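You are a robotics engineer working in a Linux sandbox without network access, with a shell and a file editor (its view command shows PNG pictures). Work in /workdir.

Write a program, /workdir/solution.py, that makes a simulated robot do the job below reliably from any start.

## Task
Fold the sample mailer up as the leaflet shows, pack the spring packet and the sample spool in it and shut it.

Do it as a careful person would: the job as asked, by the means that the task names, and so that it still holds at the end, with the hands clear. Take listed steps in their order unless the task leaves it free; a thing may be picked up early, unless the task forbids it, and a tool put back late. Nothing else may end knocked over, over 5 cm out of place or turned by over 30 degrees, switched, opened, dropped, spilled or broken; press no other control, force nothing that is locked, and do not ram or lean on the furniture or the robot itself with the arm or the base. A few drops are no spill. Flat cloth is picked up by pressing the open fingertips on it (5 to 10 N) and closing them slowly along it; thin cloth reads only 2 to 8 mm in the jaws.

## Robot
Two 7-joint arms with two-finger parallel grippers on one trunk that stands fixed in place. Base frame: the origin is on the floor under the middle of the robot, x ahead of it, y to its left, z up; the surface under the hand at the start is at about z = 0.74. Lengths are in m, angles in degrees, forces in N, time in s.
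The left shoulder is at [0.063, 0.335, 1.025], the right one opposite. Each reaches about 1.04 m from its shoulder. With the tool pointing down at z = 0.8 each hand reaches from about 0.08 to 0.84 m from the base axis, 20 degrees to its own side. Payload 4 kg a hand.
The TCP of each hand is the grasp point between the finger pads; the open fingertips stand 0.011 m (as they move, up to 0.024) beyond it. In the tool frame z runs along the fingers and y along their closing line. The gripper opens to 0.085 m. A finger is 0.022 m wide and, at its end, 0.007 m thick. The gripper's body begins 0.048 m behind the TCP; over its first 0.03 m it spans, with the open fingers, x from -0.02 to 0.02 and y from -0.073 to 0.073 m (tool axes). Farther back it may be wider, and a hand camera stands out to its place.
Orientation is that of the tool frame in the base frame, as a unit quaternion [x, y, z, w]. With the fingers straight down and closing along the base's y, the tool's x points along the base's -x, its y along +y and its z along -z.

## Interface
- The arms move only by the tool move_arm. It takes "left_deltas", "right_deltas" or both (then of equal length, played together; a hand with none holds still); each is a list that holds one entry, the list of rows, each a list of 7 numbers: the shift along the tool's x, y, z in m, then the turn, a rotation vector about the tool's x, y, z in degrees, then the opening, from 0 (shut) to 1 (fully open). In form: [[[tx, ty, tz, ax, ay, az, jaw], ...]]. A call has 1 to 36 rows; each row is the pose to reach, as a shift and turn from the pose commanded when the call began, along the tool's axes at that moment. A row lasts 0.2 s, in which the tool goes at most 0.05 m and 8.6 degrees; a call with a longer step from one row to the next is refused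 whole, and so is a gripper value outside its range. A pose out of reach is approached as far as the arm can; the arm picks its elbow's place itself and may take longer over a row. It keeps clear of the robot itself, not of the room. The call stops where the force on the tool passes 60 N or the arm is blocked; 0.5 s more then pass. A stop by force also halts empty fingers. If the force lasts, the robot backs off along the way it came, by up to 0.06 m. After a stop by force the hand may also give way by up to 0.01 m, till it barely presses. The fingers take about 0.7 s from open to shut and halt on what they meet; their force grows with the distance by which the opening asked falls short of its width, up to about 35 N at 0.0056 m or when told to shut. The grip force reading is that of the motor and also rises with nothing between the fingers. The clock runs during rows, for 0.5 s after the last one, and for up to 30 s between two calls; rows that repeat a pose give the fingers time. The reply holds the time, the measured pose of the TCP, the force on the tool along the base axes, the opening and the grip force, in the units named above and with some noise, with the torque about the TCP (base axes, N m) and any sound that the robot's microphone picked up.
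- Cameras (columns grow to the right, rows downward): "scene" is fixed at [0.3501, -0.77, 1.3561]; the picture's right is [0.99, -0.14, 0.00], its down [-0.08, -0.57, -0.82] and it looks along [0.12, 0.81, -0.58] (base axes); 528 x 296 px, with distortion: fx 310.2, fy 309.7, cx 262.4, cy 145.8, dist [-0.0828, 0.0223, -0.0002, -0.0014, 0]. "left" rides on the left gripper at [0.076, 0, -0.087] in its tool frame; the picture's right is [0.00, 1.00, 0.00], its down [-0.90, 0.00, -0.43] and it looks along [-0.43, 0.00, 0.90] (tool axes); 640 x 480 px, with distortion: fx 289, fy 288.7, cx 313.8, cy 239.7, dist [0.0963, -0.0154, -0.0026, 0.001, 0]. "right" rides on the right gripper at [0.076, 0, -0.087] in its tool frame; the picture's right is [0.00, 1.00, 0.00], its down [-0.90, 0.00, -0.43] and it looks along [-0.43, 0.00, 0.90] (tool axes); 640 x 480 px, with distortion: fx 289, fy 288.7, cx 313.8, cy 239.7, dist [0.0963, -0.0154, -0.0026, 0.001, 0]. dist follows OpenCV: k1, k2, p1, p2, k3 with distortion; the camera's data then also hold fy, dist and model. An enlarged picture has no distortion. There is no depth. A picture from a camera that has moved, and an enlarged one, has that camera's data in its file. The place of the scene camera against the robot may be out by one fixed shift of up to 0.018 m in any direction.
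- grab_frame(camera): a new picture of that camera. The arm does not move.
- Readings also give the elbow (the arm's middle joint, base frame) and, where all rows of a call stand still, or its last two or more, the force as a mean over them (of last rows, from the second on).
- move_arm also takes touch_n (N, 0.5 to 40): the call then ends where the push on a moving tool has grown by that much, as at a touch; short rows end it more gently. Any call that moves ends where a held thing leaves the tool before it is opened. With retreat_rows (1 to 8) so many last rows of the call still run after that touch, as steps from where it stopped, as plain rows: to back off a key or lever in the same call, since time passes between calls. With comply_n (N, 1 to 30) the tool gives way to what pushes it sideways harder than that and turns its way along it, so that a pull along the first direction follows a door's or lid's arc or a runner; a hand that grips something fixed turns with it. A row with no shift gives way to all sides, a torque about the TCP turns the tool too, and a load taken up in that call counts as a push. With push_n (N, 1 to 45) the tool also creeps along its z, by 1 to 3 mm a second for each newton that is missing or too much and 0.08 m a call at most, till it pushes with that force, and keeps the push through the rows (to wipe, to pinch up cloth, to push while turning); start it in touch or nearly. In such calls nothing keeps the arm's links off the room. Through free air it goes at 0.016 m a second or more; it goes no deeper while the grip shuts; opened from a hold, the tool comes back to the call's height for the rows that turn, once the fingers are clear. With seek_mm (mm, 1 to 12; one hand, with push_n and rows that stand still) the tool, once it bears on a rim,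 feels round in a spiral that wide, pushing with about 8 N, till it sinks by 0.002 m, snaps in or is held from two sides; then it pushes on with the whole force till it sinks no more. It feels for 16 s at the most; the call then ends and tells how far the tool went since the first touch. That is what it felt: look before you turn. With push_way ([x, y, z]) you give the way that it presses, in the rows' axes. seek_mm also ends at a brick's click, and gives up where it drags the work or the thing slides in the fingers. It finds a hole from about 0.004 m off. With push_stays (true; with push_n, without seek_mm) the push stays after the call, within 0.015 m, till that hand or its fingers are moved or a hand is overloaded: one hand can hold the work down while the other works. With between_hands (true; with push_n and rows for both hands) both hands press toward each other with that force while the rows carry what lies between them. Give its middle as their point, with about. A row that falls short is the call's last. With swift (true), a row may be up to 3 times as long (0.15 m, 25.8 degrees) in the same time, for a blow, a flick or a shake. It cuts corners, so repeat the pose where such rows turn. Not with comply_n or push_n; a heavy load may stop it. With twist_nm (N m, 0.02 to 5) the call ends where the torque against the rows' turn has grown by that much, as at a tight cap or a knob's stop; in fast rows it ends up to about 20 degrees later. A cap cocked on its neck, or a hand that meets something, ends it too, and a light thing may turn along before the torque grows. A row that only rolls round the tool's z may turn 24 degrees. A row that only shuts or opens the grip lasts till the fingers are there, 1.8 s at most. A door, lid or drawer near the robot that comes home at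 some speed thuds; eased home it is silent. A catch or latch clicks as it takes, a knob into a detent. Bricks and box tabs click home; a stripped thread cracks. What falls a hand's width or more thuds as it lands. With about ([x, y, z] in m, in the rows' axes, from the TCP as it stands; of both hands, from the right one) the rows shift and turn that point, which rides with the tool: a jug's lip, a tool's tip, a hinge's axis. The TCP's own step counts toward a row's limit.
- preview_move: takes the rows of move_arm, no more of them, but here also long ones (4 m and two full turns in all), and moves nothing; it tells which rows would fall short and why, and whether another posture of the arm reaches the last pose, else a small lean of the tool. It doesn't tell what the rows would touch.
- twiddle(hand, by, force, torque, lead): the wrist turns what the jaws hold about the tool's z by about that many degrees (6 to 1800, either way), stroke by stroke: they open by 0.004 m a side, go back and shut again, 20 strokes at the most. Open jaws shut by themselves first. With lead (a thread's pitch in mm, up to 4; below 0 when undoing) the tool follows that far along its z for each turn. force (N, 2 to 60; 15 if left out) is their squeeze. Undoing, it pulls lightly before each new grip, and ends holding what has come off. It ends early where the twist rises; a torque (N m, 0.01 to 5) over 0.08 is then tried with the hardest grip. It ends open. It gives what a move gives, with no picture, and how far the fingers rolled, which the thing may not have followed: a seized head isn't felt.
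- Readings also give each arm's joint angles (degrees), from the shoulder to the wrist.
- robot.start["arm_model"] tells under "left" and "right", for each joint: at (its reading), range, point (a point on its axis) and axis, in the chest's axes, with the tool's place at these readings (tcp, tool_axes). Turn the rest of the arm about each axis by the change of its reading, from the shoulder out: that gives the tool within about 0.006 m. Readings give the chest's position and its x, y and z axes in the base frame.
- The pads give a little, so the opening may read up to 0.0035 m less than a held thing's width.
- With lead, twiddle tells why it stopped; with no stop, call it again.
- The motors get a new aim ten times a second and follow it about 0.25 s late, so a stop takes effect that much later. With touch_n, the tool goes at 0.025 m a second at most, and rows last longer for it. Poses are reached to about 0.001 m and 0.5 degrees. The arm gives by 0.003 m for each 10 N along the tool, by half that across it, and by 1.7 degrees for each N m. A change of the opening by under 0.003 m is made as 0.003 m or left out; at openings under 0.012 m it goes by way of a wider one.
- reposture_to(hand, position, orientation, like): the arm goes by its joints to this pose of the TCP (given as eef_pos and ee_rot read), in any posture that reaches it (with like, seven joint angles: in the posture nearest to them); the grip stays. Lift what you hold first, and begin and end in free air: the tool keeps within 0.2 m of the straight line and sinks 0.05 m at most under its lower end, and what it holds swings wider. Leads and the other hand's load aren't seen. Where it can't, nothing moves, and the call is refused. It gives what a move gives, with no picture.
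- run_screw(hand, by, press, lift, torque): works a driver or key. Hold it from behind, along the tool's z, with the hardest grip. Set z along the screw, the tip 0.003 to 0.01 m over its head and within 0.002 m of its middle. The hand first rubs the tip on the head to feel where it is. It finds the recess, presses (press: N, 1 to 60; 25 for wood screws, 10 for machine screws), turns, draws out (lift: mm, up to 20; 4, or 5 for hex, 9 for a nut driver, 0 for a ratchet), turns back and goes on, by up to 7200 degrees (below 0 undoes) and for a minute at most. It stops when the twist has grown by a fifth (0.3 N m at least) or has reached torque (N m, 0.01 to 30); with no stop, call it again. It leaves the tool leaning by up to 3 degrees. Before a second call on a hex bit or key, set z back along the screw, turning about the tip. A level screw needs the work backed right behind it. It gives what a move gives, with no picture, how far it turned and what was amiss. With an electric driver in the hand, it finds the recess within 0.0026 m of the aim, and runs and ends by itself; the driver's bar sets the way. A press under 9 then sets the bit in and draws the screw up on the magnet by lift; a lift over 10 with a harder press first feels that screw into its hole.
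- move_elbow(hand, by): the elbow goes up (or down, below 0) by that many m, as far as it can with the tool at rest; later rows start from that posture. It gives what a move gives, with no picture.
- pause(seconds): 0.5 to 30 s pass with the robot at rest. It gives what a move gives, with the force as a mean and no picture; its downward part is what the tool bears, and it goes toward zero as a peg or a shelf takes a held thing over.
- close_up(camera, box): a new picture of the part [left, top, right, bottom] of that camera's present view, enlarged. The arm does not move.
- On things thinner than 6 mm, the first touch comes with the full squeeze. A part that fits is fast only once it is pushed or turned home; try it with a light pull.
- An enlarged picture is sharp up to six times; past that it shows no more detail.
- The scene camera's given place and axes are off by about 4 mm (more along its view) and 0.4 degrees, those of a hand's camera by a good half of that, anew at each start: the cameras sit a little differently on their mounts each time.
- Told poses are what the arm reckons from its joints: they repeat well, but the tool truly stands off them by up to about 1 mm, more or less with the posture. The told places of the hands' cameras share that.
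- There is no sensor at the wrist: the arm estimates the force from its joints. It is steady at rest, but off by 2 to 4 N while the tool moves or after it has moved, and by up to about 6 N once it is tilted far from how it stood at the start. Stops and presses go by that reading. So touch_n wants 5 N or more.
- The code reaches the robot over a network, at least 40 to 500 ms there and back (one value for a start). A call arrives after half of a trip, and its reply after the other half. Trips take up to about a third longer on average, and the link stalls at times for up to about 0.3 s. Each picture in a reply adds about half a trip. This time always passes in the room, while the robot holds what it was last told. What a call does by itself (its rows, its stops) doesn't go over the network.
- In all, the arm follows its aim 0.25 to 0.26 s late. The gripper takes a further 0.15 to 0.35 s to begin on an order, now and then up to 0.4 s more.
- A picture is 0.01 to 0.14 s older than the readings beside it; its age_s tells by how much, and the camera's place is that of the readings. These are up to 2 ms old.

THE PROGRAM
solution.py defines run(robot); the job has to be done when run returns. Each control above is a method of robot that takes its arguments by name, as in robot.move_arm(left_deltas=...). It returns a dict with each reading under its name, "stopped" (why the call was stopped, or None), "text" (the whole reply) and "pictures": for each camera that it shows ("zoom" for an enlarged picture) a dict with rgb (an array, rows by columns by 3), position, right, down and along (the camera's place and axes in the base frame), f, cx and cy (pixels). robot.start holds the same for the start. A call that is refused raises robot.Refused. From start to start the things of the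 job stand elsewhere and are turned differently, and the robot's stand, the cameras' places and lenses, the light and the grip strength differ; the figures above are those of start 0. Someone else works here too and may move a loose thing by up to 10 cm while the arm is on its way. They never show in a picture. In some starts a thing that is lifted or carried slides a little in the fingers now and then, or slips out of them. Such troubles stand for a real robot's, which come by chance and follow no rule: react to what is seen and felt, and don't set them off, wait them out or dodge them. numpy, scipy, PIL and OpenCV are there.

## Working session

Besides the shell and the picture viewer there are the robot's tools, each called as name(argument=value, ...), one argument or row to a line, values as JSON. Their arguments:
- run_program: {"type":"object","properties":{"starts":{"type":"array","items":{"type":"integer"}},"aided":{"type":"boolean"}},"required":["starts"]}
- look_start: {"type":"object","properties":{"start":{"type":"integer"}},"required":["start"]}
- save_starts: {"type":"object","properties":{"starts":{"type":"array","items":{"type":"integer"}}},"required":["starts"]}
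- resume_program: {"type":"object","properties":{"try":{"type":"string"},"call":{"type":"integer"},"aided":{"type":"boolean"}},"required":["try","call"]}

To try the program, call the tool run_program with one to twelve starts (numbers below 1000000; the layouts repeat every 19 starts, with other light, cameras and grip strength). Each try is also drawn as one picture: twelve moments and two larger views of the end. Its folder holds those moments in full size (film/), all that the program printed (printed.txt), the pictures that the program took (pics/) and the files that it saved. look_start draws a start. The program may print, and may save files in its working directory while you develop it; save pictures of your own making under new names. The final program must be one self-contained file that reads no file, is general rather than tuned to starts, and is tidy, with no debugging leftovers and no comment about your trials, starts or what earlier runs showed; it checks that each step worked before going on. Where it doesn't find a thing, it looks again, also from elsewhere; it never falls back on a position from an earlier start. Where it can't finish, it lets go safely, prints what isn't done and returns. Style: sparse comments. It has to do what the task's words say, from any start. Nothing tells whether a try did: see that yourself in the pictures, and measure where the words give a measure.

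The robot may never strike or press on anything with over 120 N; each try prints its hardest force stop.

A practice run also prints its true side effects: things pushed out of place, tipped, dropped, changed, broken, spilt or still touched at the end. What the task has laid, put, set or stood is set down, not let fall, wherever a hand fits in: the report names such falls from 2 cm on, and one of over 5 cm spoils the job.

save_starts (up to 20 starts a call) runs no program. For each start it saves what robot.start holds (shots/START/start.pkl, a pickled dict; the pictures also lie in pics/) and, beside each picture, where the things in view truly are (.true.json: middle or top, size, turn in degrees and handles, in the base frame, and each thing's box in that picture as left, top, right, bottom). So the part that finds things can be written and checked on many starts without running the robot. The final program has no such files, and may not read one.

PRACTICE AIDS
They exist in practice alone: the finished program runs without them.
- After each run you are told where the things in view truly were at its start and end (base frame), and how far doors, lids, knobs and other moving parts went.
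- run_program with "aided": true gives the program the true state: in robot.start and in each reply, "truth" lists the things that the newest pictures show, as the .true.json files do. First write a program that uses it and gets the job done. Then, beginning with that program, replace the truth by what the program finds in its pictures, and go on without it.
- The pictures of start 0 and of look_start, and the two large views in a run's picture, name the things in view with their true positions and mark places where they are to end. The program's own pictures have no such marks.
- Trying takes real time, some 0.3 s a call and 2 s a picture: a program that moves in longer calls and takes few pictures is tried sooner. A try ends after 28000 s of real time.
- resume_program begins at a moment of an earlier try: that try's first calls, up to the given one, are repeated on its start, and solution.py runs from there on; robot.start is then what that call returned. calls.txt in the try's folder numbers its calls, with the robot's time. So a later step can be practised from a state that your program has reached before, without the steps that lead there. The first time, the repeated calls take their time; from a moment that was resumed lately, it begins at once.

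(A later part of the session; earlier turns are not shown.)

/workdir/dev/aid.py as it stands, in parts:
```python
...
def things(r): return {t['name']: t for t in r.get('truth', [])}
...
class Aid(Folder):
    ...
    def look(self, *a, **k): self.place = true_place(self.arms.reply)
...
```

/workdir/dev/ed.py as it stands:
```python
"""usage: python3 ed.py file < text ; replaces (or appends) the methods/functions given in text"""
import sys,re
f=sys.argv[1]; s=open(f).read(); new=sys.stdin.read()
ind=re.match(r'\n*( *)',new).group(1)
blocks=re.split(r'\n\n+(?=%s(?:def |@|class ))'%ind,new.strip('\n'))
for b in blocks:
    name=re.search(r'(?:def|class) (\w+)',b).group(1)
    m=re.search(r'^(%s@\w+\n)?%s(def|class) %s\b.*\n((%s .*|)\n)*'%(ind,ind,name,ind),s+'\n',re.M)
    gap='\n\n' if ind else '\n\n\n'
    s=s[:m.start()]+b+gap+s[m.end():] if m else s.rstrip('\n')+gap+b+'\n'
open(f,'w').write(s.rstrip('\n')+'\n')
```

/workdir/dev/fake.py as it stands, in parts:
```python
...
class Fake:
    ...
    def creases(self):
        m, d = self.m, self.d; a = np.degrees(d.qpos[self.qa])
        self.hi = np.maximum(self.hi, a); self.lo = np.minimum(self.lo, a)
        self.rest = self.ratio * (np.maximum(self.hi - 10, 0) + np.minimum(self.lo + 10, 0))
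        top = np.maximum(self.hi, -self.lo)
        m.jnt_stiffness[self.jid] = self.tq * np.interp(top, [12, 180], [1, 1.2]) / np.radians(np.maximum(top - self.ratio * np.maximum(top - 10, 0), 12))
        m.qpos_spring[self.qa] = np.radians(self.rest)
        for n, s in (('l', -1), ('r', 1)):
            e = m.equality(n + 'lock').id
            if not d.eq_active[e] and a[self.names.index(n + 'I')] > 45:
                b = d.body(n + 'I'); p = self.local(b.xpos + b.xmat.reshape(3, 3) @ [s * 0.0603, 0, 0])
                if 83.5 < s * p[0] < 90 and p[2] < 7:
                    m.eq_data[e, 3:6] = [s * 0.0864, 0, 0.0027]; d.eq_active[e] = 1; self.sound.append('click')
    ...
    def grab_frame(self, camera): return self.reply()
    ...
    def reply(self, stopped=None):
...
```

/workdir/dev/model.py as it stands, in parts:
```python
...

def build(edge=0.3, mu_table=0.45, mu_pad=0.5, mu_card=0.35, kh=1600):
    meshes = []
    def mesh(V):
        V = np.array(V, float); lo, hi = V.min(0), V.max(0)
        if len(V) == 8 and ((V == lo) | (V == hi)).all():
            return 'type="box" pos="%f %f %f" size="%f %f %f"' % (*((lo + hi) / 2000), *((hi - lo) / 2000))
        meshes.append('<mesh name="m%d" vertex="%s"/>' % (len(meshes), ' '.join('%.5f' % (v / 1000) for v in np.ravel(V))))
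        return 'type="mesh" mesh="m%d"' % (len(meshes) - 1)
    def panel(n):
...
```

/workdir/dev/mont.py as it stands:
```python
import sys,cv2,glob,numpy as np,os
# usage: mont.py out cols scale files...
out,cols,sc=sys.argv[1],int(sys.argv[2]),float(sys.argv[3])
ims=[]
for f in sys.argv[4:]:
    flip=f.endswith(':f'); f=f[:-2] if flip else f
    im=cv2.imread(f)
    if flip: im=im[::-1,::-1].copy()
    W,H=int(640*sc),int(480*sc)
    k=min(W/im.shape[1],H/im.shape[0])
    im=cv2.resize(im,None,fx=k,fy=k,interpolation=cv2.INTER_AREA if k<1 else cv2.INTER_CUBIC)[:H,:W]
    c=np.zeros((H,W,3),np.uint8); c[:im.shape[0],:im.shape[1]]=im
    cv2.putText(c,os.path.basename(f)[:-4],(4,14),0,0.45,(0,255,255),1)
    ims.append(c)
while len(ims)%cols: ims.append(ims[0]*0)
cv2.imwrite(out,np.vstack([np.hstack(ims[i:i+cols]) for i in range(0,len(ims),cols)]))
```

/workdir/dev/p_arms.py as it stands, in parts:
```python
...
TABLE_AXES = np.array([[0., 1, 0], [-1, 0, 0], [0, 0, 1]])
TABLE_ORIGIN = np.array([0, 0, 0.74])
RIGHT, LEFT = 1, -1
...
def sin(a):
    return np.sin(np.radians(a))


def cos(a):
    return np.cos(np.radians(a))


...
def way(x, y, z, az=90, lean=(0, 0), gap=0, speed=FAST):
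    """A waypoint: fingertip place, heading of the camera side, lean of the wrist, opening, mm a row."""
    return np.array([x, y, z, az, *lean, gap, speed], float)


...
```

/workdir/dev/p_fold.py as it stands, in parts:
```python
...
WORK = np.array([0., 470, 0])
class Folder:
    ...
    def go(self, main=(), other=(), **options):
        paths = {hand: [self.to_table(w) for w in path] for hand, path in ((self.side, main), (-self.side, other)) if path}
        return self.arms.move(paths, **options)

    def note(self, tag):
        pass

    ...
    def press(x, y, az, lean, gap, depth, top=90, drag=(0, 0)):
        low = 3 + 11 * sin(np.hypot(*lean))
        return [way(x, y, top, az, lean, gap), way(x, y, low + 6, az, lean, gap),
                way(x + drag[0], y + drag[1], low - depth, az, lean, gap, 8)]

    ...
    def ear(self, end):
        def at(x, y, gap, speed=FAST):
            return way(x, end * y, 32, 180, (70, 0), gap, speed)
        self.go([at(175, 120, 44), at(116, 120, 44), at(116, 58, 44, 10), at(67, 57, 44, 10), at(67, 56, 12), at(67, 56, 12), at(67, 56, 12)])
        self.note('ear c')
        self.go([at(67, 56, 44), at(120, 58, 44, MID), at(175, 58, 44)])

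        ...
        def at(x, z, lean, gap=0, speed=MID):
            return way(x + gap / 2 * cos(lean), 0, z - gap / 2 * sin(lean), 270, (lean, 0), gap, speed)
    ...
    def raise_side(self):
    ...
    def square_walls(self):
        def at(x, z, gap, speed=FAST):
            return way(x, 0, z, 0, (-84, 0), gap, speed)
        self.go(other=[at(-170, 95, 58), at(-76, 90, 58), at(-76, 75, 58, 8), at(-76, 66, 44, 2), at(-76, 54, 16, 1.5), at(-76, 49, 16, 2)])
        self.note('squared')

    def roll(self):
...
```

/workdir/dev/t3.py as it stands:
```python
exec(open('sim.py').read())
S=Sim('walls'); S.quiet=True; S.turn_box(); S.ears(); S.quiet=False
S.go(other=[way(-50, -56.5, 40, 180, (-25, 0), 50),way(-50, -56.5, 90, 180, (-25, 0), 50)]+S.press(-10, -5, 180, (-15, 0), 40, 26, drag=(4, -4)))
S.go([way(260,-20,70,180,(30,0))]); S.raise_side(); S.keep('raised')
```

run_program(
  starts=[0],
  aided=true,
)

```text
start 0: the program ran to its end; ended at 130 s after 32 calls; force stops 0; side effects: sm box front is still touched; picture: runs/019_start0/film.png
truly, at the start (base frame, m): sample mailer middle [0.497, 0.06, 0.741], turned 152.0 degrees; spring packet middle [0.429, -0.32, 0.749], turned 64.0 degrees; sample mailer inside top [0.495, 0.056, 0.743], turned 152.0 degrees; sample spool middle [0.4, 0.337, 0.749], turned -89.0 degrees; sample mailer left lid wing middle [0.509, -0.144, 0.741], turned to 0.0 degrees (shut 90.0, open 0.0); sample mailer right front ear middle [0.435, 0.19, 0.741], turned to -0.0 degrees (shut 90.0, open 0.0); sample mailer left back ear middle [0.559, -0.07, 0.741], turned to 0.0 degrees (shut 90.0, open 0.0); sample mailer lid middle [0.416, -0.095, 0.741], turned to -0.0 degrees (shut 90.0, open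 0.0); sample mailer front wall middle [0.538, 0.138, 0.741], turned to 0.0 degrees (shut 90.0, open 0.0); sample mailer tuck flap middle [0.378, -0.168, 0.741], turned to -0.0 degrees (shut 90.0, open 0.0); sample mailer back wall middle [0.456, -0.018, 0.741], turned to -0.0 degrees (shut 90.0, open 0.0); sample mailer left outer wall middle [0.608, 0.002, 0.741], turned to -0.0 degrees (shut 90.0, open 0.0); sample mailer left wall top middle [0.639, -0.014, 0.741], turned to 0.0 degrees (shut 90.0, open 0.0); sample mailer left inner wall middle [0.669, -0.03, 0.741], turned to 0.0 degrees (shut 90.0, open 0.0); sample mailer right outer wall middle [0.386, 0.118, 0.741], turned to -0.0 degrees (shut 90.0, open 0.0); sample mailer left front ear middle [0.639, 0.083, 0.741], turned to -0.0 degrees (shut 90.0, open 0.0)
truly, at the end (base frame, m): sample mailer middle [0.47, 0.0, 0.742], turned -90.0 degrees; sample mailer inside top [0.474, 0.0, 0.743], turned -90.0 degrees; sample spool middle [0.4, 0.337, 0.749], turned -89.0 degrees; sample mailer front wall middle [0.414, 0.0, 0.773], turned to 90.0 degrees (shut 90.0, open 0.0); sample mailer right inner wall middle [0.47, -0.194, 0.744], turned to 0.3 degrees (shut 90.0, open 0.0); sample mailer right wall top middle [0.47, -0.16, 0.743], turned to 1.2 degrees (shut 90.0, open 0.0); sample mailer left front ear middle [0.413, 0.115, 0.772], turned to -0.7 degrees (shut 90.0, open 0.0); sample mailer right outer wall middle [0.47, -0.125, 0.742], turned to 0.2 degrees (shut 90.0, open 0.0); sample mailer right front ear middle [0.439, -0.09, 0.772], turned to 91.0 degrees (shut 90.0, open 0.0); sample mailer left outer wall middle [0.47, 0.125, 0.742], turned to 0.7 degrees (shut 90.0, open 0.0); sample mailer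 back wall middle [0.54, 0.0, 0.77], turned to 64.1 degrees (shut 90.0, open 0.0); sample mailer left wall top middle [0.47, 0.16, 0.742], turned to -0.2 degrees (shut 90.0, open 0.0); sample mailer left back ear middle [0.54, 0.115, 0.768], turned to -1.0 degrees (shut 90.0, open 0.0); sample mailer right back ear middle [0.517, -0.089, 0.78], turned to 92.6 degrees (shut 90.0, open 0.0); sample mailer left inner wall middle [0.47, 0.194, 0.742], turned to 0.2 degrees (shut 90.0, open 0.0); sample mailer lid middle [0.578, 0.0, 0.848], turned to -0.3 degrees (shut 90.0, open 0.0)
truly, parts that move: sample mailer left lid wing turns from 90 (shut) to 0 (open) degrees: 0 at the start, 0 to 0.2 on the way, 0.2 at the end; sample mailer right front ear turns from 90 (shut) to 0 (open) degrees: -0 at the start, -6.9 to 170.7 on the way, 91 at the end; sample mailer left back ear turns from 90 (shut) to 0 (open) degrees: 0 at the start, -3.1 to 0.1 on the way, -1 at the end; sample mailer lid turns from 90 (shut) to 0 (open) degrees: -0 at the start, -0.3 to 9.5 on the way, -0.3 at the end; sample mailer front wall turns from 90 (shut) to 0 (open) degrees: 0 at the start, 0 to 139 on the way, 90 at the end; sample mailer tuck flap turns from 90 (shut) to 0 (open) degrees: -0 at the start, -0 to 90.4 on the way, 39 at the end; sample mailer back wall turns from 90 (shut) to 0 (open) degrees: -0 at the start, -0 to 138.4 on the way, 64.1 at the end; sample mailer left outer wall turns from 90 (shut) to 0 (open) degrees: -0 at the start, -3.2 to 0.8 on the way, 0.7 at the end
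................................................................................................................................................................................................................................................................................................................................................................................................................................................................................................................................................................................................................................................................................................................................................................................................................................................................................................................................................................................................................................................................................................................................................................................................................................................................................................................................................................................................................................................................................................................................................................................................................................................................................................................................................................................................................................................................................................................................................................................................................................................................................................................................................................................................................................................................................................................................................................................................................................................................................................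...................................................................................................
```

```bash
cd /workdir; cat > dev/last.sh <<'EOF'
#!/bin/bash
for d in $(ls -d /workdir/runs/* | tail -${1:-1}); do echo "== $d"; grep -v '^\.\.\.' $d/printed.txt | cut -c1-${2:-260}; done
EOF
chmod +x dev/last.sh; dev/last.sh
```

```text
== /workdir/runs/019_start0
seen 16 t=22  off [0. 0. 0.] tilt 0 FL 1 0 0 FR 0 -1 1 | qL 0 16 0 94 0 70 0 qR 8 20 -4 99 1 62 -12 gaps 85.0 0.0
caged t=26  off [-0.1 -0.2  0.1] tilt 0 FL -3 -1 6 FR 2 0 1 | qL 20 36 -5 123 8 22 -4 qR 27 56 3 70 -3 54 -51 gaps 0.0 0.0
turned t=30  off [ 14.1 -61.5  27.1] tilt 0 FL -2 2 6 FR 2 0 0 | qL 49 33 5 132 -8 15 -36 qR 29 57 -3 67 3 55 -33 gaps 0.0 0.0
free t=33  off [-0.6  0.6 -0.4] tilt 0 FL 2 3 1 FR 1 0 0 | qL 28 24 11 111 -6 46 -13 qR 14 24 -6 110 4 46 -22 gaps 0.0 0.0
lifted t=44 F=23 off [-0.   0.   0.1] tilt 0 FL 2 1 1 FR 15 -8 47 | qL 37 42 26 110 -31 35 -80 qR 27 46 -3 102 -41 27 -83 gaps 0.0 53.2
over t=48 F=139 lfe=-7 rfe=-7 off [-0.3  0.  -0. ] tilt 0 FL -8 -1 4 FR 15 -8 47 | qL 28 39 10 109 -43 35 -74 qR 27 46 -3 102 -41 27 -83 gaps 0.0 53.2
   ! 51.4 stopped in row 5 (right hand): the held thing left the tool; the commanded pose is now the measured one
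tuck t=64 F=70 K=24 off [1.  0.4 0.2] tilt 0 FL -18 -6 53 FR 1 0 1 | qL 33 48 -5 103 -58 22 -72 qR 21 37 16 120 -22 26 -79 gaps 53.9 0.0
pinched t=70 F=70 K=90 off [1.2 0.4 0.1] tilt 0 FL -18 -6 53 FR 6 -1 4 | qL 33 48 -5 103 -58 22 -72 qR 18 35 -5 114 6 31 -28 gaps 53.9 2.9
   ! 72.2 stopped in row 5 (left hand): the held thing left the tool; the commanded pose is now the measured one
raised t=80 F=70 B=42 L=3 K=44 off [-0.7  0.8 -0.1] tilt 0 FL -4 -6 39 FR -6 -2 -5 | qL 34 42 9 110 -44 29 -77 qR 22 24 -7 103 3 52 -30 gaps 51.9 3.3
   ! 81.9 stopped in row 4 (left hand): the held thing left the tool; the commanded pose is now the measured one
over t=97 F=70 B=138 lbe=-3 rbe=-3 L=10 K=39 off [2.2 2.1 0.1] tilt 0 FL -4 -11 29 FR 5 -2 6 | qL 26 67 4 46 -7 74 -22 qR 8 45 -26 108 -44 19 16 gaps 72.4 0.0
back t=100 F=70 B=66 L=1 K=39 off [2.2 2.1 0.1] tilt 0 FL -4 -11 29 FR 0 -1 -1 | qL 26 67 4 46 -7 74 -22 qR -35 56 -44 116 -44 29 46 gaps 72.4 0.0
   ! 101.3 stopped in row 4 (left hand): the held thing left the tool; the commanded pose is now the measured one
turned t=112 F=90 B=60 off [-0.   0.6 -0.2] tilt 0 FL 1 1 3 FR -1 1 0 | qL 61 42 33 104 -30 44 -102 qR -36 37 -31 111 -30 47 32 gaps 2.9 0.0
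ear c t=119 F=90 B=88 rbe=172 rT=1 off [-5.   0.2  2.1] tilt 0 FL -4 -2 5 FR 4 0 -1 | qL 61 42 33 104 -30 44 -103 qR -41 89 -60 97 -7 32 114 gaps 3.3 27.9
e t=121 F=90 B=66 rbe=93 rT=1 off [-0.5 -1.1  0.4] tilt 0 FL 0 -2 4 FR 0 1 -2 | qL 61 42 33 104 -30 44 -102 qR -50 87 -57 92 -6 46 117 gaps 3.3 44.0
ear c t=127 F=90 B=64 rfe=171 rbe=93 rT=1 off [ 0.7 -1.7 -0.2] tilt 0 FL -1 -2 4 FR 1 1 -1 | qL 61 41 33 104 -30 44 -102 qR -49 91 -59 118 -4 16 118 gaps 3.3 12.1
e t=130 F=90 B=64 rfe=91 rbe=93 rT=1 off [ 0.  -0.4  0.2] tilt 0 FL 0 -2 3 FR -1 -2 -1 | qL 61 41 33 104 -30 44 -102 qR -61 87 -55 113 -2 34 121 gaps 2.9 44.4
```

```bash
cd /workdir/dev
sed -i 's/(0, 22), 50, 28,/(0, 22), 50, 26,/; s/(0, -28), 50, 28, 50/(0, -28), 50, 24, 50/' p_fold.py
python3 ed.py p_fold.py <<'EOF'
    def ears(self):
        self.ear(1)
        self.ear(-1)
        self.swap()
        self.ear(1)
        self.ear(-1)

    def swap(self):
        self.side = -self.side
        grip = [way(-50, -56.5, z, 180, (-25, 0), gap) for z, gap in ((90, 44), (40, 44), (40, 0))]
        self.go(other=[way(-170, -70, 100, 90, (-30, 0), 44)] + grip)
        self.go([way(40, -56.5, 36, 0, gap=50), way(40, -56.5, 90, 0, gap=50), way(230, -40, 90, 90, (30, 0), 44), way(200, 100, 50, 180, (70, 0), 44)])
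        self.note('swapped')
EOF
python3 ed.py aid.py <<'EOF'
    def peek(self, tag, span=230, z=50):
        c = self.arms.robot.start['pictures'].get('scene') if not hasattr(self, 'cam') and 'pictures' in self.arms.robot.start else getattr(self, 'cam', None)
        self.cam = c = c or self.arms.robot.grab_frame(camera='scene')['pictures']['scene']
        d = TABLE_ORIGIN + TABLE_AXES @ [*self.place[:2], z] / 1000 - c['position']; k = c['f'] / (d @ c['along'])
        u, v, s = c['cx'] + k * d @ c['right'], c['cy'] + k * d @ c['down'], k * span / 1000
        r = self.arms.robot.close_up(camera='scene', box=[int(u - s), int(v - s * .7), int(u + s), int(v + s * .7)])
        self.arms.reply['truth'] = list({**things(self.arms.reply), **things(r)}.values()); self.note(tag)
EOF
cat > e7.py <<'EOF'
def run(robot):
    S = Aid(robot); S.arms.at[LEFT][6]=0; S.place=WORK.copy(); S.peek('start'); S.look(); S.swap(); S.look(); S.ear(1); S.ear(-1)
    S.go(other=[way(-50, -56.5, 40, 180, (-25, 0), 50),way(-50, -56.5, 90, 180, (-25, 0), 50)]+S.press(-10, -5, 180, (-15, 0), 40, 23, drag=(4, -4)))
    S.go([way(260,-20,70,180,(30,0))]); S.peek('ears'); S.look(); S.raise_side()
    S.go(other=[way(-10,-5,90,180,(-15,0),40),way(-150,-20,110,90,(-40,0),58)]); S.peek('free'); S.look()
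    S.square_walls(); S.peek('sq'); S.roll(); S.peek('rolled')
EOF
cat p_arms.py p_fold.py aid.py e7.py > ../solution.py; python3 t3.py | head -3 | cut -c1-200
```

```text
lifted t=67 F=71 B=69 lfe=86 rfe=86 lbe=86 rbe=85 lI=23 K=44 off [0.6 7.1 0.7] tilt 0 peak 43 hands 134 arms 135  
      now base/R.a_pad:22 base/R.b_pad:20 | was lI/L.a_pad:16 lI/L.b_pad:16 F/L.a_pad:35 F/L.b_pad:36 rbe/R.b_finger:3 rbe/R.b_pad:6 B/R.a_pad:3 rfe/R.a_finger:2 rfe/R.a_pad:4 F/R.b_pad:36 F/R.a_pad:3
up t=74 F=71 B=69 lfe=96 rfe=86 lbe=95 rbe=85 lO=92 lT=10 lI=43 K=44 off [0.4 6.9 0.7] tilt 0 peak 42 hands 32 arms 247  
```

resume_program(
  try="019_start0",
  call=32,
  aided=true,
)

```text
start 0: the program ran to its end; ended at 208 s after 25 calls; force stops 0; side effects: sm box right back ear is still touched; sm box left side is still touched; sm box left inner is still touched; sm box right front ear is still touched; picture: runs/020_start0/film.png
truly, at the start (base frame, m): sample mailer middle [0.497, 0.06, 0.741], turned 152.0 degrees; spring packet middle [0.429, -0.32, 0.749], turned 64.0 degrees; sample mailer inside top [0.495, 0.056, 0.743], turned 152.0 degrees; sample spool middle [0.4, 0.337, 0.749], turned -89.0 degrees; sample mailer left lid wing middle [0.509, -0.144, 0.741], turned to 0.0 degrees (shut 90.0, open 0.0); sample mailer right front ear middle [0.435, 0.19, 0.741], turned to -0.0 degrees (shut 90.0, open 0.0); sample mailer left back ear middle [0.559, -0.07, 0.741], turned to 0.0 degrees (shut 90.0, open 0.0); sample mailer lid middle [0.416, -0.095, 0.741], turned to -0.0 degrees (shut 90.0, open 0.0); sample mailer front wall middle [0.538, 0.138, 0.741], turned to 0.0 degrees (shut 90.0, open 0.0); sample mailer tuck flap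 middle [0.378, -0.168, 0.741], turned to -0.0 degrees (shut 90.0, open 0.0); sample mailer back wall middle [0.456, -0.018, 0.741], turned to -0.0 degrees (shut 90.0, open 0.0); sample mailer left outer wall middle [0.608, 0.002, 0.741], turned to -0.0 degrees (shut 90.0, open 0.0); sample mailer left wall top middle [0.639, -0.014, 0.741], turned to 0.0 degrees (shut 90.0, open 0.0); sample mailer left inner wall middle [0.669, -0.03, 0.741], turned to 0.0 degrees (shut 90.0, open 0.0); sample mailer right outer wall middle [0.386, 0.118, 0.741], turned to -0.0 degrees (shut 90.0, open 0.0); sample mailer left front ear middle [0.639, 0.083, 0.741], turned to -0.0 degrees (shut 90.0, open 0.0)
truly, at the end (base frame, m): sample mailer middle [0.475, 0.002, 0.741], turned -89.0 degrees; spring packet middle [0.417, -0.32, 0.749], turned 66.0 degrees; sample mailer inside top [0.479, 0.002, 0.743], turned -89.0 degrees; sample spool middle [0.4, 0.337, 0.749], turned -89.0 degrees; sample mailer left inner wall middle [0.473, 0.086, 0.779], turned to 128.9 degrees (shut 90.0, open 0.0); sample mailer left wall top middle [0.473, 0.092, 0.807], turned to 43.7 degrees (shut 90.0, open 0.0); sample mailer left outer wall middle [0.473, 0.095, 0.773], turned to 90.6 degrees (shut 90.0, open 0.0); sample mailer left front ear middle [0.443, 0.091, 0.771], turned to 90.3 degrees (shut 90.0, open 0.0); sample mailer left back ear middle [0.507, 0.092, 0.773], turned to 90.0 degrees (shut 90.0, open 0.0); sample mailer right front ear middle [0.447, -0.088, 0.771], turned to 92.2 degrees (shut 90.0, open 0.0); sample mailer right back ear middle [0.511, -0.086, 0.773], turned to 93.7 degrees (shut 90.0, open 0.0); sample mailer right outer wall middle [0.478, -0.123, 0.742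], turned to 0.1 degrees (shut 90.0, open 0.0); sample mailer right lid wing middle [0.541, -0.102, 0.86], turned to 0.4 degrees (shut 90.0, open 0.0); sample mailer left lid wing middle [0.537, 0.108, 0.86], turned to 0.2 degrees (shut 90.0, open 0.0); sample mailer front wall middle [0.42, 0.001, 0.773], turned to 91.5 degrees (shut 90.0, open 0.0); sample mailer back wall middle [0.534, 0.003, 0.773], turned to 86.6 degrees (shut 90.0, open 0.0)
truly, parts that move: sample mailer left lid wing turns from 90 (shut) to 0 (open) degrees: 0 at the start, 0 to 0.2 on the way, 0.2 at the end; sample mailer right front ear turns from 90 (shut) to 0 (open) degrees: -0 at the start, -6.9 to 170.7 on the way, 92.2 at the end; sample mailer left back ear turns from 90 (shut) to 0 (open) degrees: 0 at the start, -3.1 to 167 on the way, 90 at the end; sample mailer lid turns from 90 (shut) to 0 (open) degrees: -0 at the start, -0.5 to 9.5 on the way, -0.5 at the end; sample mailer front wall turns from 90 (shut) to 0 (open) degrees: 0 at the start, 0 to 139 on the way, 91.5 at the end; sample mailer tuck flap turns from 90 (shut) to 0 (open) degrees: -0 at the start, -0 to 90.4 on the way, 39 at the end; sample mailer back wall turns from 90 (shut) to 0 (open) degrees: -0 at the start, -0 to 138.4 on the way, 86.6 at the end; sample mailer left outer wall turns from 90 (shut) to 0 (open) degrees: -0 at the start, -3.2 to 91.5 on the way, 90.6 at the end
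rs t=167 F=70 B=62 lfe=89 rfe=91 lbe=91 rbe=92 rT=1 off [-0.6  5.8  1.3] tilt 0 FL 3 -2 1 FR 11 -6 42 | qL -47 47 -50 114 7 36 91 qR 39 45 14 102 -44 34 -83 gaps 0.0 42.0
lifted t=175 F=70 B=62 lfe=89 rfe=91 lbe=91 rbe=92 lI=26 rT=1 off [ 0.   0.1 -0. ] tilt 0 FL 1 -1 -1 FR 12 -6 42 | qL -4 42 -21 111 27 32 53 qR 40 45 14 102 -44 34 -83 gaps 0.0 42.0
up t=182 F=70 B=62 lfe=93 rfe=91 lbe=93 rbe=92 lO=92 lT=9 lI=47 off [-0.2  0.2 -0.2] tilt 0 FL -1 1 0 FR 11 -5 41 | qL -28 57 -67 110 37 30 130 qR 40 45 14 102 -44 34 -84 gaps 0.0 42.0
rest t=184 F=70 B=62 lfe=89 rfe=91 lbe=91 rbe=92 lO=43 lT=1 lI=27 off [-0.2  0.2 -0.2] tilt 0 FL 2 3 0 FR 11 -5 42 | qL -48 64 -71 112 39 38 144 qR 40 45 14 102 -44 34 -84 gaps 0.0 42.0
   ! 185.7 stopped in row 3 (right hand): the held thing left the tool; the commanded pose is now the measured one
free t=189 lfe=89 rfe=91 lbe=91 rbe=92 lO=43 lT=1 lI=27 rT=1 off [-0.1 -0.5  0. ] tilt 0 FL 1 2 1 FR 0 -1 -1 | qL -48 64 -71 112 39 38 144 qR -19 37 -20 113 -44 43 39 gaps 0.0 57.2
squared t=197 F=92 B=87 rfe=91 rbe=92 lO=43 lT=1 lI=27 rT=1 off [-0.1  0.2 -0.1] tilt 0 FL 2 2 1 FR 0 0 18 | qL -48 64 -71 112 39 38 144 qR -44 93 -53 100 -29 43 142 gaps 0.0 14.7
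sq t=197 F=92 B=87 rfe=91 rbe=92 lO=43 lT=1 lI=27 rT=1 off [-0.1  0.2 -0.1] tilt 0 FL 2 2 1 FR 0 0 18 | qL -48 64 -71 112 39 38 144 qR -44 93 -53 100 -29 43 142 gaps 0.0 14.7
flat t=201 lfe=90 rfe=91 lbe=91 rbe=92 lO=90 lT=13 lI=55 rT=1 off [-0.1 -0.  -0. ] tilt 0 FL 0 2 2 FR 0 0 19 | qL -34 65 -66 112 41 25 135 qR -44 93 -53 100 -29 43 142 gaps 56.1 15.2
down t=202 F=92 lfe=90 rfe=91 lbe=91 rbe=92 lO=90 lT=12 lI=89 rT=1 off [-0.4  0.1 -0. ] tilt 0 FL 0 0 1 FR 0 1 19 | qL -20 54 -58 109 41 31 124 qR -44 93 -53 100 -29 43 142 gaps 44.0 15.2
down t=204 F=92 lfe=91 rfe=92 lbe=91 rbe=94 lO=90 lT=12 lI=119 rT=1 off [-0.4  0.1 -0. ] tilt 0 FL -1 -1 5 FR 0 1 19 | qL -5 50 -49 103 42 42 116 qR -44 93 -53 100 -29 42 142 gaps 37.2 15.6
down t=205 F=92 lfe=90 rfe=92 lbe=90 rbe=94 lO=90 lT=17 lI=139 rT=1 off [-0.2  0.1 -0.1] tilt 0 FL -2 -1 12 FR -1 1 19 | qL 4 50 -44 98 44 51 111 qR -44 93 -53 100 -29 42 141 gaps 22.0 15.6
shut t=208 F=92 lfe=90 rfe=92 lbe=90 rbe=94 lO=91 lT=42 lI=129 rT=1 off [-0.2  0.1 -0.1] tilt 0 FL 5 0 8 FR 0 1 19 | qL 4 50 -44 99 44 50 112 qR -44 93 -53 100 -29 43 141 gaps 13.2 15.6
rolled t=208 F=92 lfe=90 rfe=92 lbe=90 rbe=94 lO=91 lT=43 lI=129 rT=1 off [-0.2  0.1 -0.1] tilt 0 FL 5 0 8 FR 0 1 19 | qL 4 50 -44 99 44 50 112 qR -44 93 -53 100 -29 43 141 gaps 13.2 15.6
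```

```bash
cd /workdir; dev/last.sh | head -14; ls runs/020*/pics/*png; tail -22 runs/020*/calls.txt | tr '\n' ';'
```

```text
== /workdir/runs/020_start0
start t=130 F=90 B=64 rfe=91 rbe=93 rT=1 off [0.  0.1 0. ] tilt 0 FL 0 -2 3 FR -1 -2 -1 | qL 61 41 33 104 -30 44 -102 qR -61 87 -55 113 -2 34 121 gaps 2.9 44.4
swapped t=145 F=90 B=62 rfe=91 rbe=92 rT=1 off [-1.  -0.3  0.1] tilt 0 FL 2 0 1 FR 2 -1 1 | qL -50 89 -62 81 0 55 110 qR 18 36 -5 119 -55 25 -61 gaps 44.4 2.9
ear c t=150 F=90 B=86 rfe=91 lbe=167 rbe=92 off [-0.4 -0.2  0.4] tilt 0 FL 1 2 0 FR 1 0 1 | qL -42 92 -63 97 0 31 108 qR 18 36 -5 119 -55 25 -60 gaps 9.2 3.3
ear c t=158 F=90 B=63 lfe=168 rfe=91 lbe=91 rbe=92 rT=1 off [-0.7 -0.9  0.6] tilt 0 FL 3 5 0 FR 0 -2 1 | qL -50 93 -60 118 3 16 111 qR 18 36 -5 119 -55 26 -61 gaps 11.7 3.3
ears t=167 F=70 B=62 lfe=89 rfe=91 lbe=91 rbe=92 rT=1 off [-0.6  5.8  1.3] tilt 0 FL 3 -2 1 FR 11 -6 42 | qL -47 47 -50 114 7 36 91 qR 39 45 14 102 -44 34 -83 gaps 0.0 42.0
lifted t=175 F=70 B=62 lfe=89 rfe=91 lbe=91 rbe=92 lI=26 rT=1 off [ 0.   0.1 -0. ] tilt 0 FL 1 -1 -1 FR 12 -6 42 | qL -4 42 -21 111 27 32 53 qR 40 45 14 102 -44 34 -83 gaps 0.0 42.0
up t=182 F=70 B=62 lfe=93 rfe=91 lbe=93 rbe=92 lO=92 lT=9 lI=47 off [-0.2  0.2 -0.2] tilt 0 FL -1 1 0 FR 11 -5 41 | qL -28 57 -67 110 37 30 130 qR 40 45 14 102 -44 34 -84 gaps 0.0 42.0
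rest t=184 F=70 B=62 lfe=89 rfe=91 lbe=91 rbe=92 lO=43 lT=1 lI=27 off [-0.2  0.2 -0.2] tilt 0 FL 2 3 0 FR 11 -5 42 | qL -48 64 -71 112 39 38 144 qR 40 45 14 102 -44 34 -84 gaps 0.0 42.0
   ! 185.7 stopped in row 3 (right hand): the held thing left the tool; the commanded pose is now the measured one
free t=189 lfe=89 rfe=91 lbe=91 rbe=92 lO=43 lT=1 lI=27 rT=1 off [-0.1 -0.5  0. ] tilt 0 FL 1 2 1 FR 0 -1 -1 | qL -48 64 -71 112 39 38 144 qR -19 37 -20 113 -44 43 39 gaps 0.0 57.2
squared t=197 F=92 B=87 rfe=91 rbe=92 lO=43 lT=1 lI=27 rT=1 off [-0.1  0.2 -0.1] tilt 0 FL 2 2 1 FR 0 0 18 | qL -48 64 -71 112 39 38 144 qR -44 93 -53 100 -29 43 142 gaps 0.0 14.7
sq t=197 F=92 B=87 rfe=91 rbe=92 lO=43 lT=1 lI=27 rT=1 off [-0.1  0.2 -0.1] tilt 0 FL 2 2 1 FR 0 0 18 | qL -48 64 -71 112 39 38 144 qR -44 93 -53 100 -29 43 142 gaps 0.0 14.7
flat t=201 lfe=90 rfe=91 lbe=91 rbe=92 lO=90 lT=13 lI=55 rT=1 off [-0.1 -0.  -0. ] tilt 0 FL 0 2 2 FR 0 0 19 | qL -34 65 -66 112 41 25 135 qR -44 93 -53 100 -29 43 142 gaps 56.1 15.2
runs/020_start0/pics/050_scene.png
runs/020_start0/pics/051_zoom.png
runs/020_start0/pics/064_zoom.png
runs/020_start0/pics/071_zoom.png
runs/020_start0/pics/074_zoom.png
runs/020_start0/pics/081_zoom.png
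36 144.6 s move_arm;37 150.2 s move_arm;38 152.8 s move_arm;39 158.5 s move_arm;40 161.0 s move_arm;41 165.1 s move_arm;42 167.3 s move_arm;43 167.4 s close_up;44 174.6 s move_arm;45 182.0 s move_arm;46 184.5 s move_arm;47 185.7 s move_arm;48 189.1 s move_arm;49 189.2 s close_up;50 197.0 s move_arm;51 197.1 s close_up;52 200.6 s move_arm;53 202.0 s move_arm;54 204.1 s move_arm;55 205.4 s move_arm;56 208.1 s move_arm;57 208.1 s close_up;
```

```bash
cd /workdir; python3 dev/mont.py /tmp/m.png 2 1.0 runs/020_start0/pics/074_zoom.png runs/020_start0/pics/081_zoom.png
```

```text
(no output)
```

View /tmp/m.png

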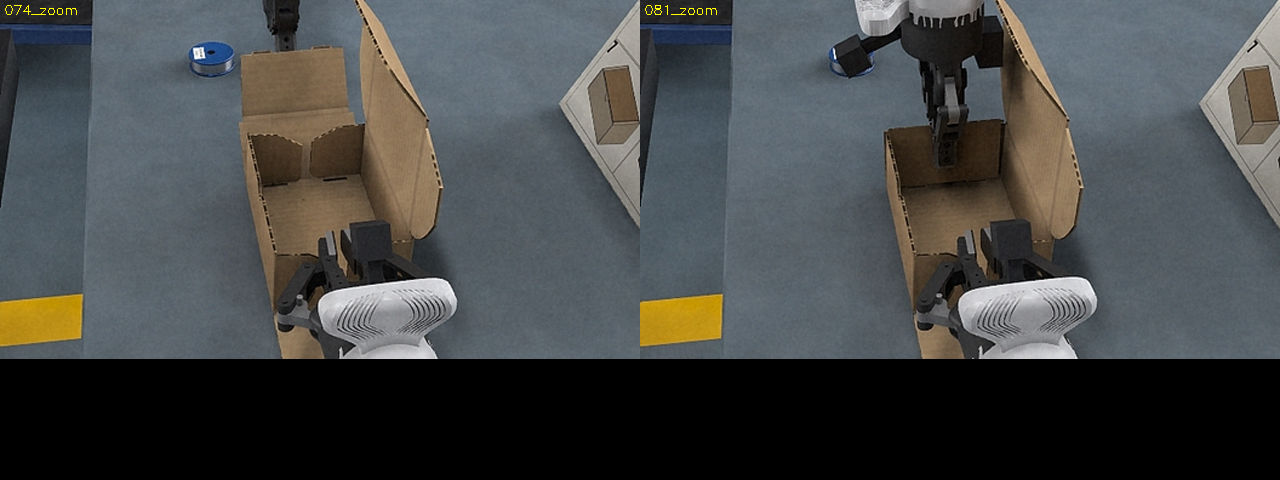

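```bash
cd /workdir/dev
cat > e7.py <<'EOF'
def run(robot):
    S = Aid(robot); S.side=LEFT; S.look()
    def at(x, z, lean, gap, speed=8):
        return way(x - gap / 2 * cos(lean), 0, z + gap / 2 * sin(lean), 270, (lean, 0), gap, speed)
    S.go([at(90,25,0,0)]*4); S.note('squeeze')
    for z in (19,13,7):
        S.go([at(90,z,0,0,2)]*3); S.note('pull')
    S.go([at(90,12,0,0,2),at(90+15,12,0,30,20)]+[at(90+15,12,0,30,20)]*4); S.note('open')
    S.go([at(90+15,85,0,30,20)]); S.peek('up')
    S.go(other=[way(-76, 0, 85, 0, (-84, 0), 16, 6)]); S.peek('free')
EOF
cat p_arms.py p_fold.py aid.py e7.py > ../solution.py
```

```text
(no output)
```

resume_program(
  try="020_start0",
  call=56,
  aided=true,
)

```text
start 0: the program ran to its end; ended at 221 s after 10 calls; force stops 0; side effects: none; picture: runs/021_start0/film.png
truly, at the start (base frame, m): sample mailer middle [0.497, 0.06, 0.741], turned 152.0 degrees; spring packet middle [0.429, -0.32, 0.749], turned 64.0 degrees; sample mailer inside top [0.495, 0.056, 0.743], turned 152.0 degrees; sample spool middle [0.4, 0.337, 0.749], turned -89.0 degrees; sample mailer left lid wing middle [0.509, -0.144, 0.741], turned to 0.0 degrees (shut 90.0, open 0.0); sample mailer right front ear middle [0.435, 0.19, 0.741], turned to -0.0 degrees (shut 90.0, open 0.0); sample mailer left back ear middle [0.559, -0.07, 0.741], turned to 0.0 degrees (shut 90.0, open 0.0); sample mailer lid middle [0.416, -0.095, 0.741], turned to -0.0 degrees (shut 90.0, open 0.0); sample mailer front wall middle [0.538, 0.138, 0.741], turned to 0.0 degrees (shut 90.0, open 0.0); sample mailer tuck flap middle [0.378, -0.168, 0.741], turned to -0.0 degrees (shut 90.0, open 0.0); sample mailer back wall middle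 [0.456, -0.018, 0.741], turned to -0.0 degrees (shut 90.0, open 0.0); sample mailer left outer wall middle [0.608, 0.002, 0.741], turned to -0.0 degrees (shut 90.0, open 0.0); sample mailer left wall top middle [0.639, -0.014, 0.741], turned to 0.0 degrees (shut 90.0, open 0.0); sample mailer left inner wall middle [0.669, -0.03, 0.741], turned to 0.0 degrees (shut 90.0, open 0.0); sample mailer right outer wall middle [0.386, 0.118, 0.741], turned to -0.0 degrees (shut 90.0, open 0.0); sample mailer left front ear middle [0.639, 0.083, 0.741], turned to -0.0 degrees (shut 90.0, open 0.0)
truly, at the end (base frame, m): sample mailer middle [0.475, 0.001, 0.741], turned -89.0 degrees; spring packet middle [0.417, -0.32, 0.749], turned 66.0 degrees; sample mailer inside top [0.479, 0.001, 0.743], turned -89.0 degrees; sample spool middle [0.4, 0.337, 0.749], turned -89.0 degrees; sample mailer left inner wall middle [0.473, 0.106, 0.809], turned to 75.0 degrees (shut 90.0, open 0.0); sample mailer right front ear middle [0.434, -0.09, 0.778], turned to 89.7 degrees (shut 90.0, open 0.0); sample mailer right back ear middle [0.522, -0.087, 0.779], turned to 92.0 degrees (shut 90.0, open 0.0); sample mailer left wall top middle [0.472, 0.134, 0.794], turned to 32.4 degrees (shut 90.0, open 0.0); sample mailer right outer wall middle [0.478, -0.124, 0.742], turned to 0.4 degrees (shut 90.0, open 0.0); sample mailer left front ear middle [0.43, 0.09, 0.778], turned to 89.0 degrees (shut 90.0, open 0.0); sample mailer left back ear middle [0.519, 0.092, 0.779], turned to 89.6 degrees (shut 90.0, open 0.0); sample mailer left outer wall middle [0.473, 0.114, 0.766], turned to 51.1 degrees (shut 90.0, open 0.0); sample mailer right wall top middle [0.478, -0.159, 0.742], turned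 to 1.2 degrees (shut 90.0, open 0.0); sample mailer left lid wing middle [0.576, 0.108, 0.85], turned to 0.2 degrees (shut 90.0, open 0.0); sample mailer right lid wing middle [0.581, -0.102, 0.85], turned to 0.4 degrees (shut 90.0, open 0.0); sample mailer right inner wall middle [0.479, -0.193, 0.743], turned to 0.3 degrees (shut 90.0, open 0.0)
truly, parts that move: sample mailer left lid wing turns from 90 (shut) to 0 (open) degrees: 0 at the start, 0 to 0.2 on the way, 0.2 at the end; sample mailer right front ear turns from 90 (shut) to 0 (open) degrees: -0 at the start, -0 to 92.7 on the way, 89.7 at the end; sample mailer left back ear turns from 90 (shut) to 0 (open) degrees: 0 at the start, -1 to 167 on the way, 89.6 at the end; sample mailer lid turns from 90 (shut) to 0 (open) degrees: -0 at the start, -1.3 to -0 on the way, -1.3 at the end; sample mailer front wall turns from 90 (shut) to 0 (open) degrees: 0 at the start, 0 to 92.4 on the way, 91.4 at the end; sample mailer tuck flap turns from 90 (shut) to 0 (open) degrees: -0 at the start, -0 to -0 on the way, -0 at the end; sample mailer back wall turns from 90 (shut) to 0 (open) degrees: -0 at the start, -0 to 87 on the way, 86.6 at the end; sample mailer left outer wall turns from 90 (shut) to 0 (open) degrees: -0 at the start, -0 to 91.5 on the way, 51.1 at the end
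squeeze t=209 F=91 B=87 lfe=90 rfe=92 lbe=90 rbe=94 lO=90 lT=56 lI=123 rT=1 off [0. 0. 0.] tilt 0 FL 2 -5 16 FR -1 1 19 | qL 3 50 -44 98 44 50 112 qR -44 93 -53 100 -29 43 141 gaps 9.2 15.6
pull t=211 F=91 B=87 lfe=90 rfe=92 lbe=90 rbe=94 lO=90 lT=58 lI=121 rT=1 off [0. 0. 0.] tilt 0 FL 0 -7 28 FR -1 1 19 | qL 3 50 -44 98 44 50 112 qR -44 93 -53 100 -29 43 141 gaps 9.2 15.6
pull t=213 F=91 B=87 lfe=90 rfe=92 lbe=90 rbe=94 lO=90 lT=59 lI=120 rT=1 off [ 0.2  0.  -0. ] tilt 0 FL -3 -10 40 FR -1 1 18 | qL 3 50 -44 98 44 50 112 qR -44 93 -53 100 -29 43 141 gaps 9.2 15.6
pull t=214 F=91 B=87 lfe=90 rfe=92 lbe=90 rbe=94 lO=90 lT=61 lI=119 rT=1 off [ 0.2  0.  -0. ] tilt 0 FL -5 -12 52 FR -1 2 18 | qL 4 50 -44 98 44 50 112 qR -44 93 -53 100 -29 43 141 gaps 9.2 15.6
open t=217 F=91 B=87 lfe=90 rfe=92 lbe=90 rbe=94 lO=90 lT=52 lI=118 rT=1 off [ 0.2  0.  -0. ] tilt 0 FL 4 -2 0 FR -1 0 19 | qL 4 52 -42 99 45 48 111 qR -44 93 -53 100 -29 42 142 gaps 30.4 15.6
up t=219 lfe=89 rfe=93 lbe=90 rbe=94 lO=87 lT=42 lI=95 rT=1 L=-1 off [-0.2 -0.2  0.1] tilt 0 FL 1 0 0 FR -1 0 19 | qL 1 46 -48 96 39 57 116 qR -44 93 -53 100 -29 42 142 gaps 30.4 15.6
free t=220 lfe=89 rfe=90 lbe=90 rbe=92 lO=51 lT=32 lI=75 rT=1 off [ 0.8 -0.2 -0. ] tilt 0 FL 2 0 0 FR 0 1 -3 | qL 1 46 -48 96 39 57 116 qR -44 90 -53 102 -29 40 140 gaps 30.4 15.6
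```

```bash
cd /workdir/dev
sed -i 's/np.interp(top, \[12, 180\], \[1, 1.2\])/np.interp(top, [15, 35, 180], [1.6, 1, 1.2])/' fake.py; sed -i 's/mu_table=0.45, mu_pad=0.5/mu_table=0.4, mu_pad=0.75/' model.py
cat > e7.py <<'EOF'
def run(robot):
    S = Aid(robot); S.side=LEFT; S.look()
    def at(x, z, lean, gap, speed=8):
        return way(x - gap / 2 * cos(lean), 0, z + gap / 2 * sin(lean), 270, (lean, 0), gap, speed)
    S.go([at(90,27,0,0)]*2); S.note('squeeze')
    S.go([at(94,32,5,28),at(94,48,40,34),at(94,46,65,32)]); S.note('clamp')
    for z in (36,30,24,18):
        S.go([at(94,z,65,32,3)]); S.note('press')
    S.go([at(94,34,45,24,3)]); S.note('r45')
    S.go([at(94,38,20,17,3)]); S.note('r20')
    S.go([at(94.5,36,0,13,3)]); S.note('r0')
    S.go([at(94.5,24,0,13,3)]); S.note('r0')
    S.go([at(94.5,22,0,10,3)]*2); S.note('g10')
    S.go([at(90,18,0,0,3)]*2); S.note('g0')
    S.go([at(90+15,18,0,30,20)]*4); S.note('open')
EOF
cat p_arms.py p_fold.py aid.py e7.py > ../solution.py
```

```text
(no output)
```

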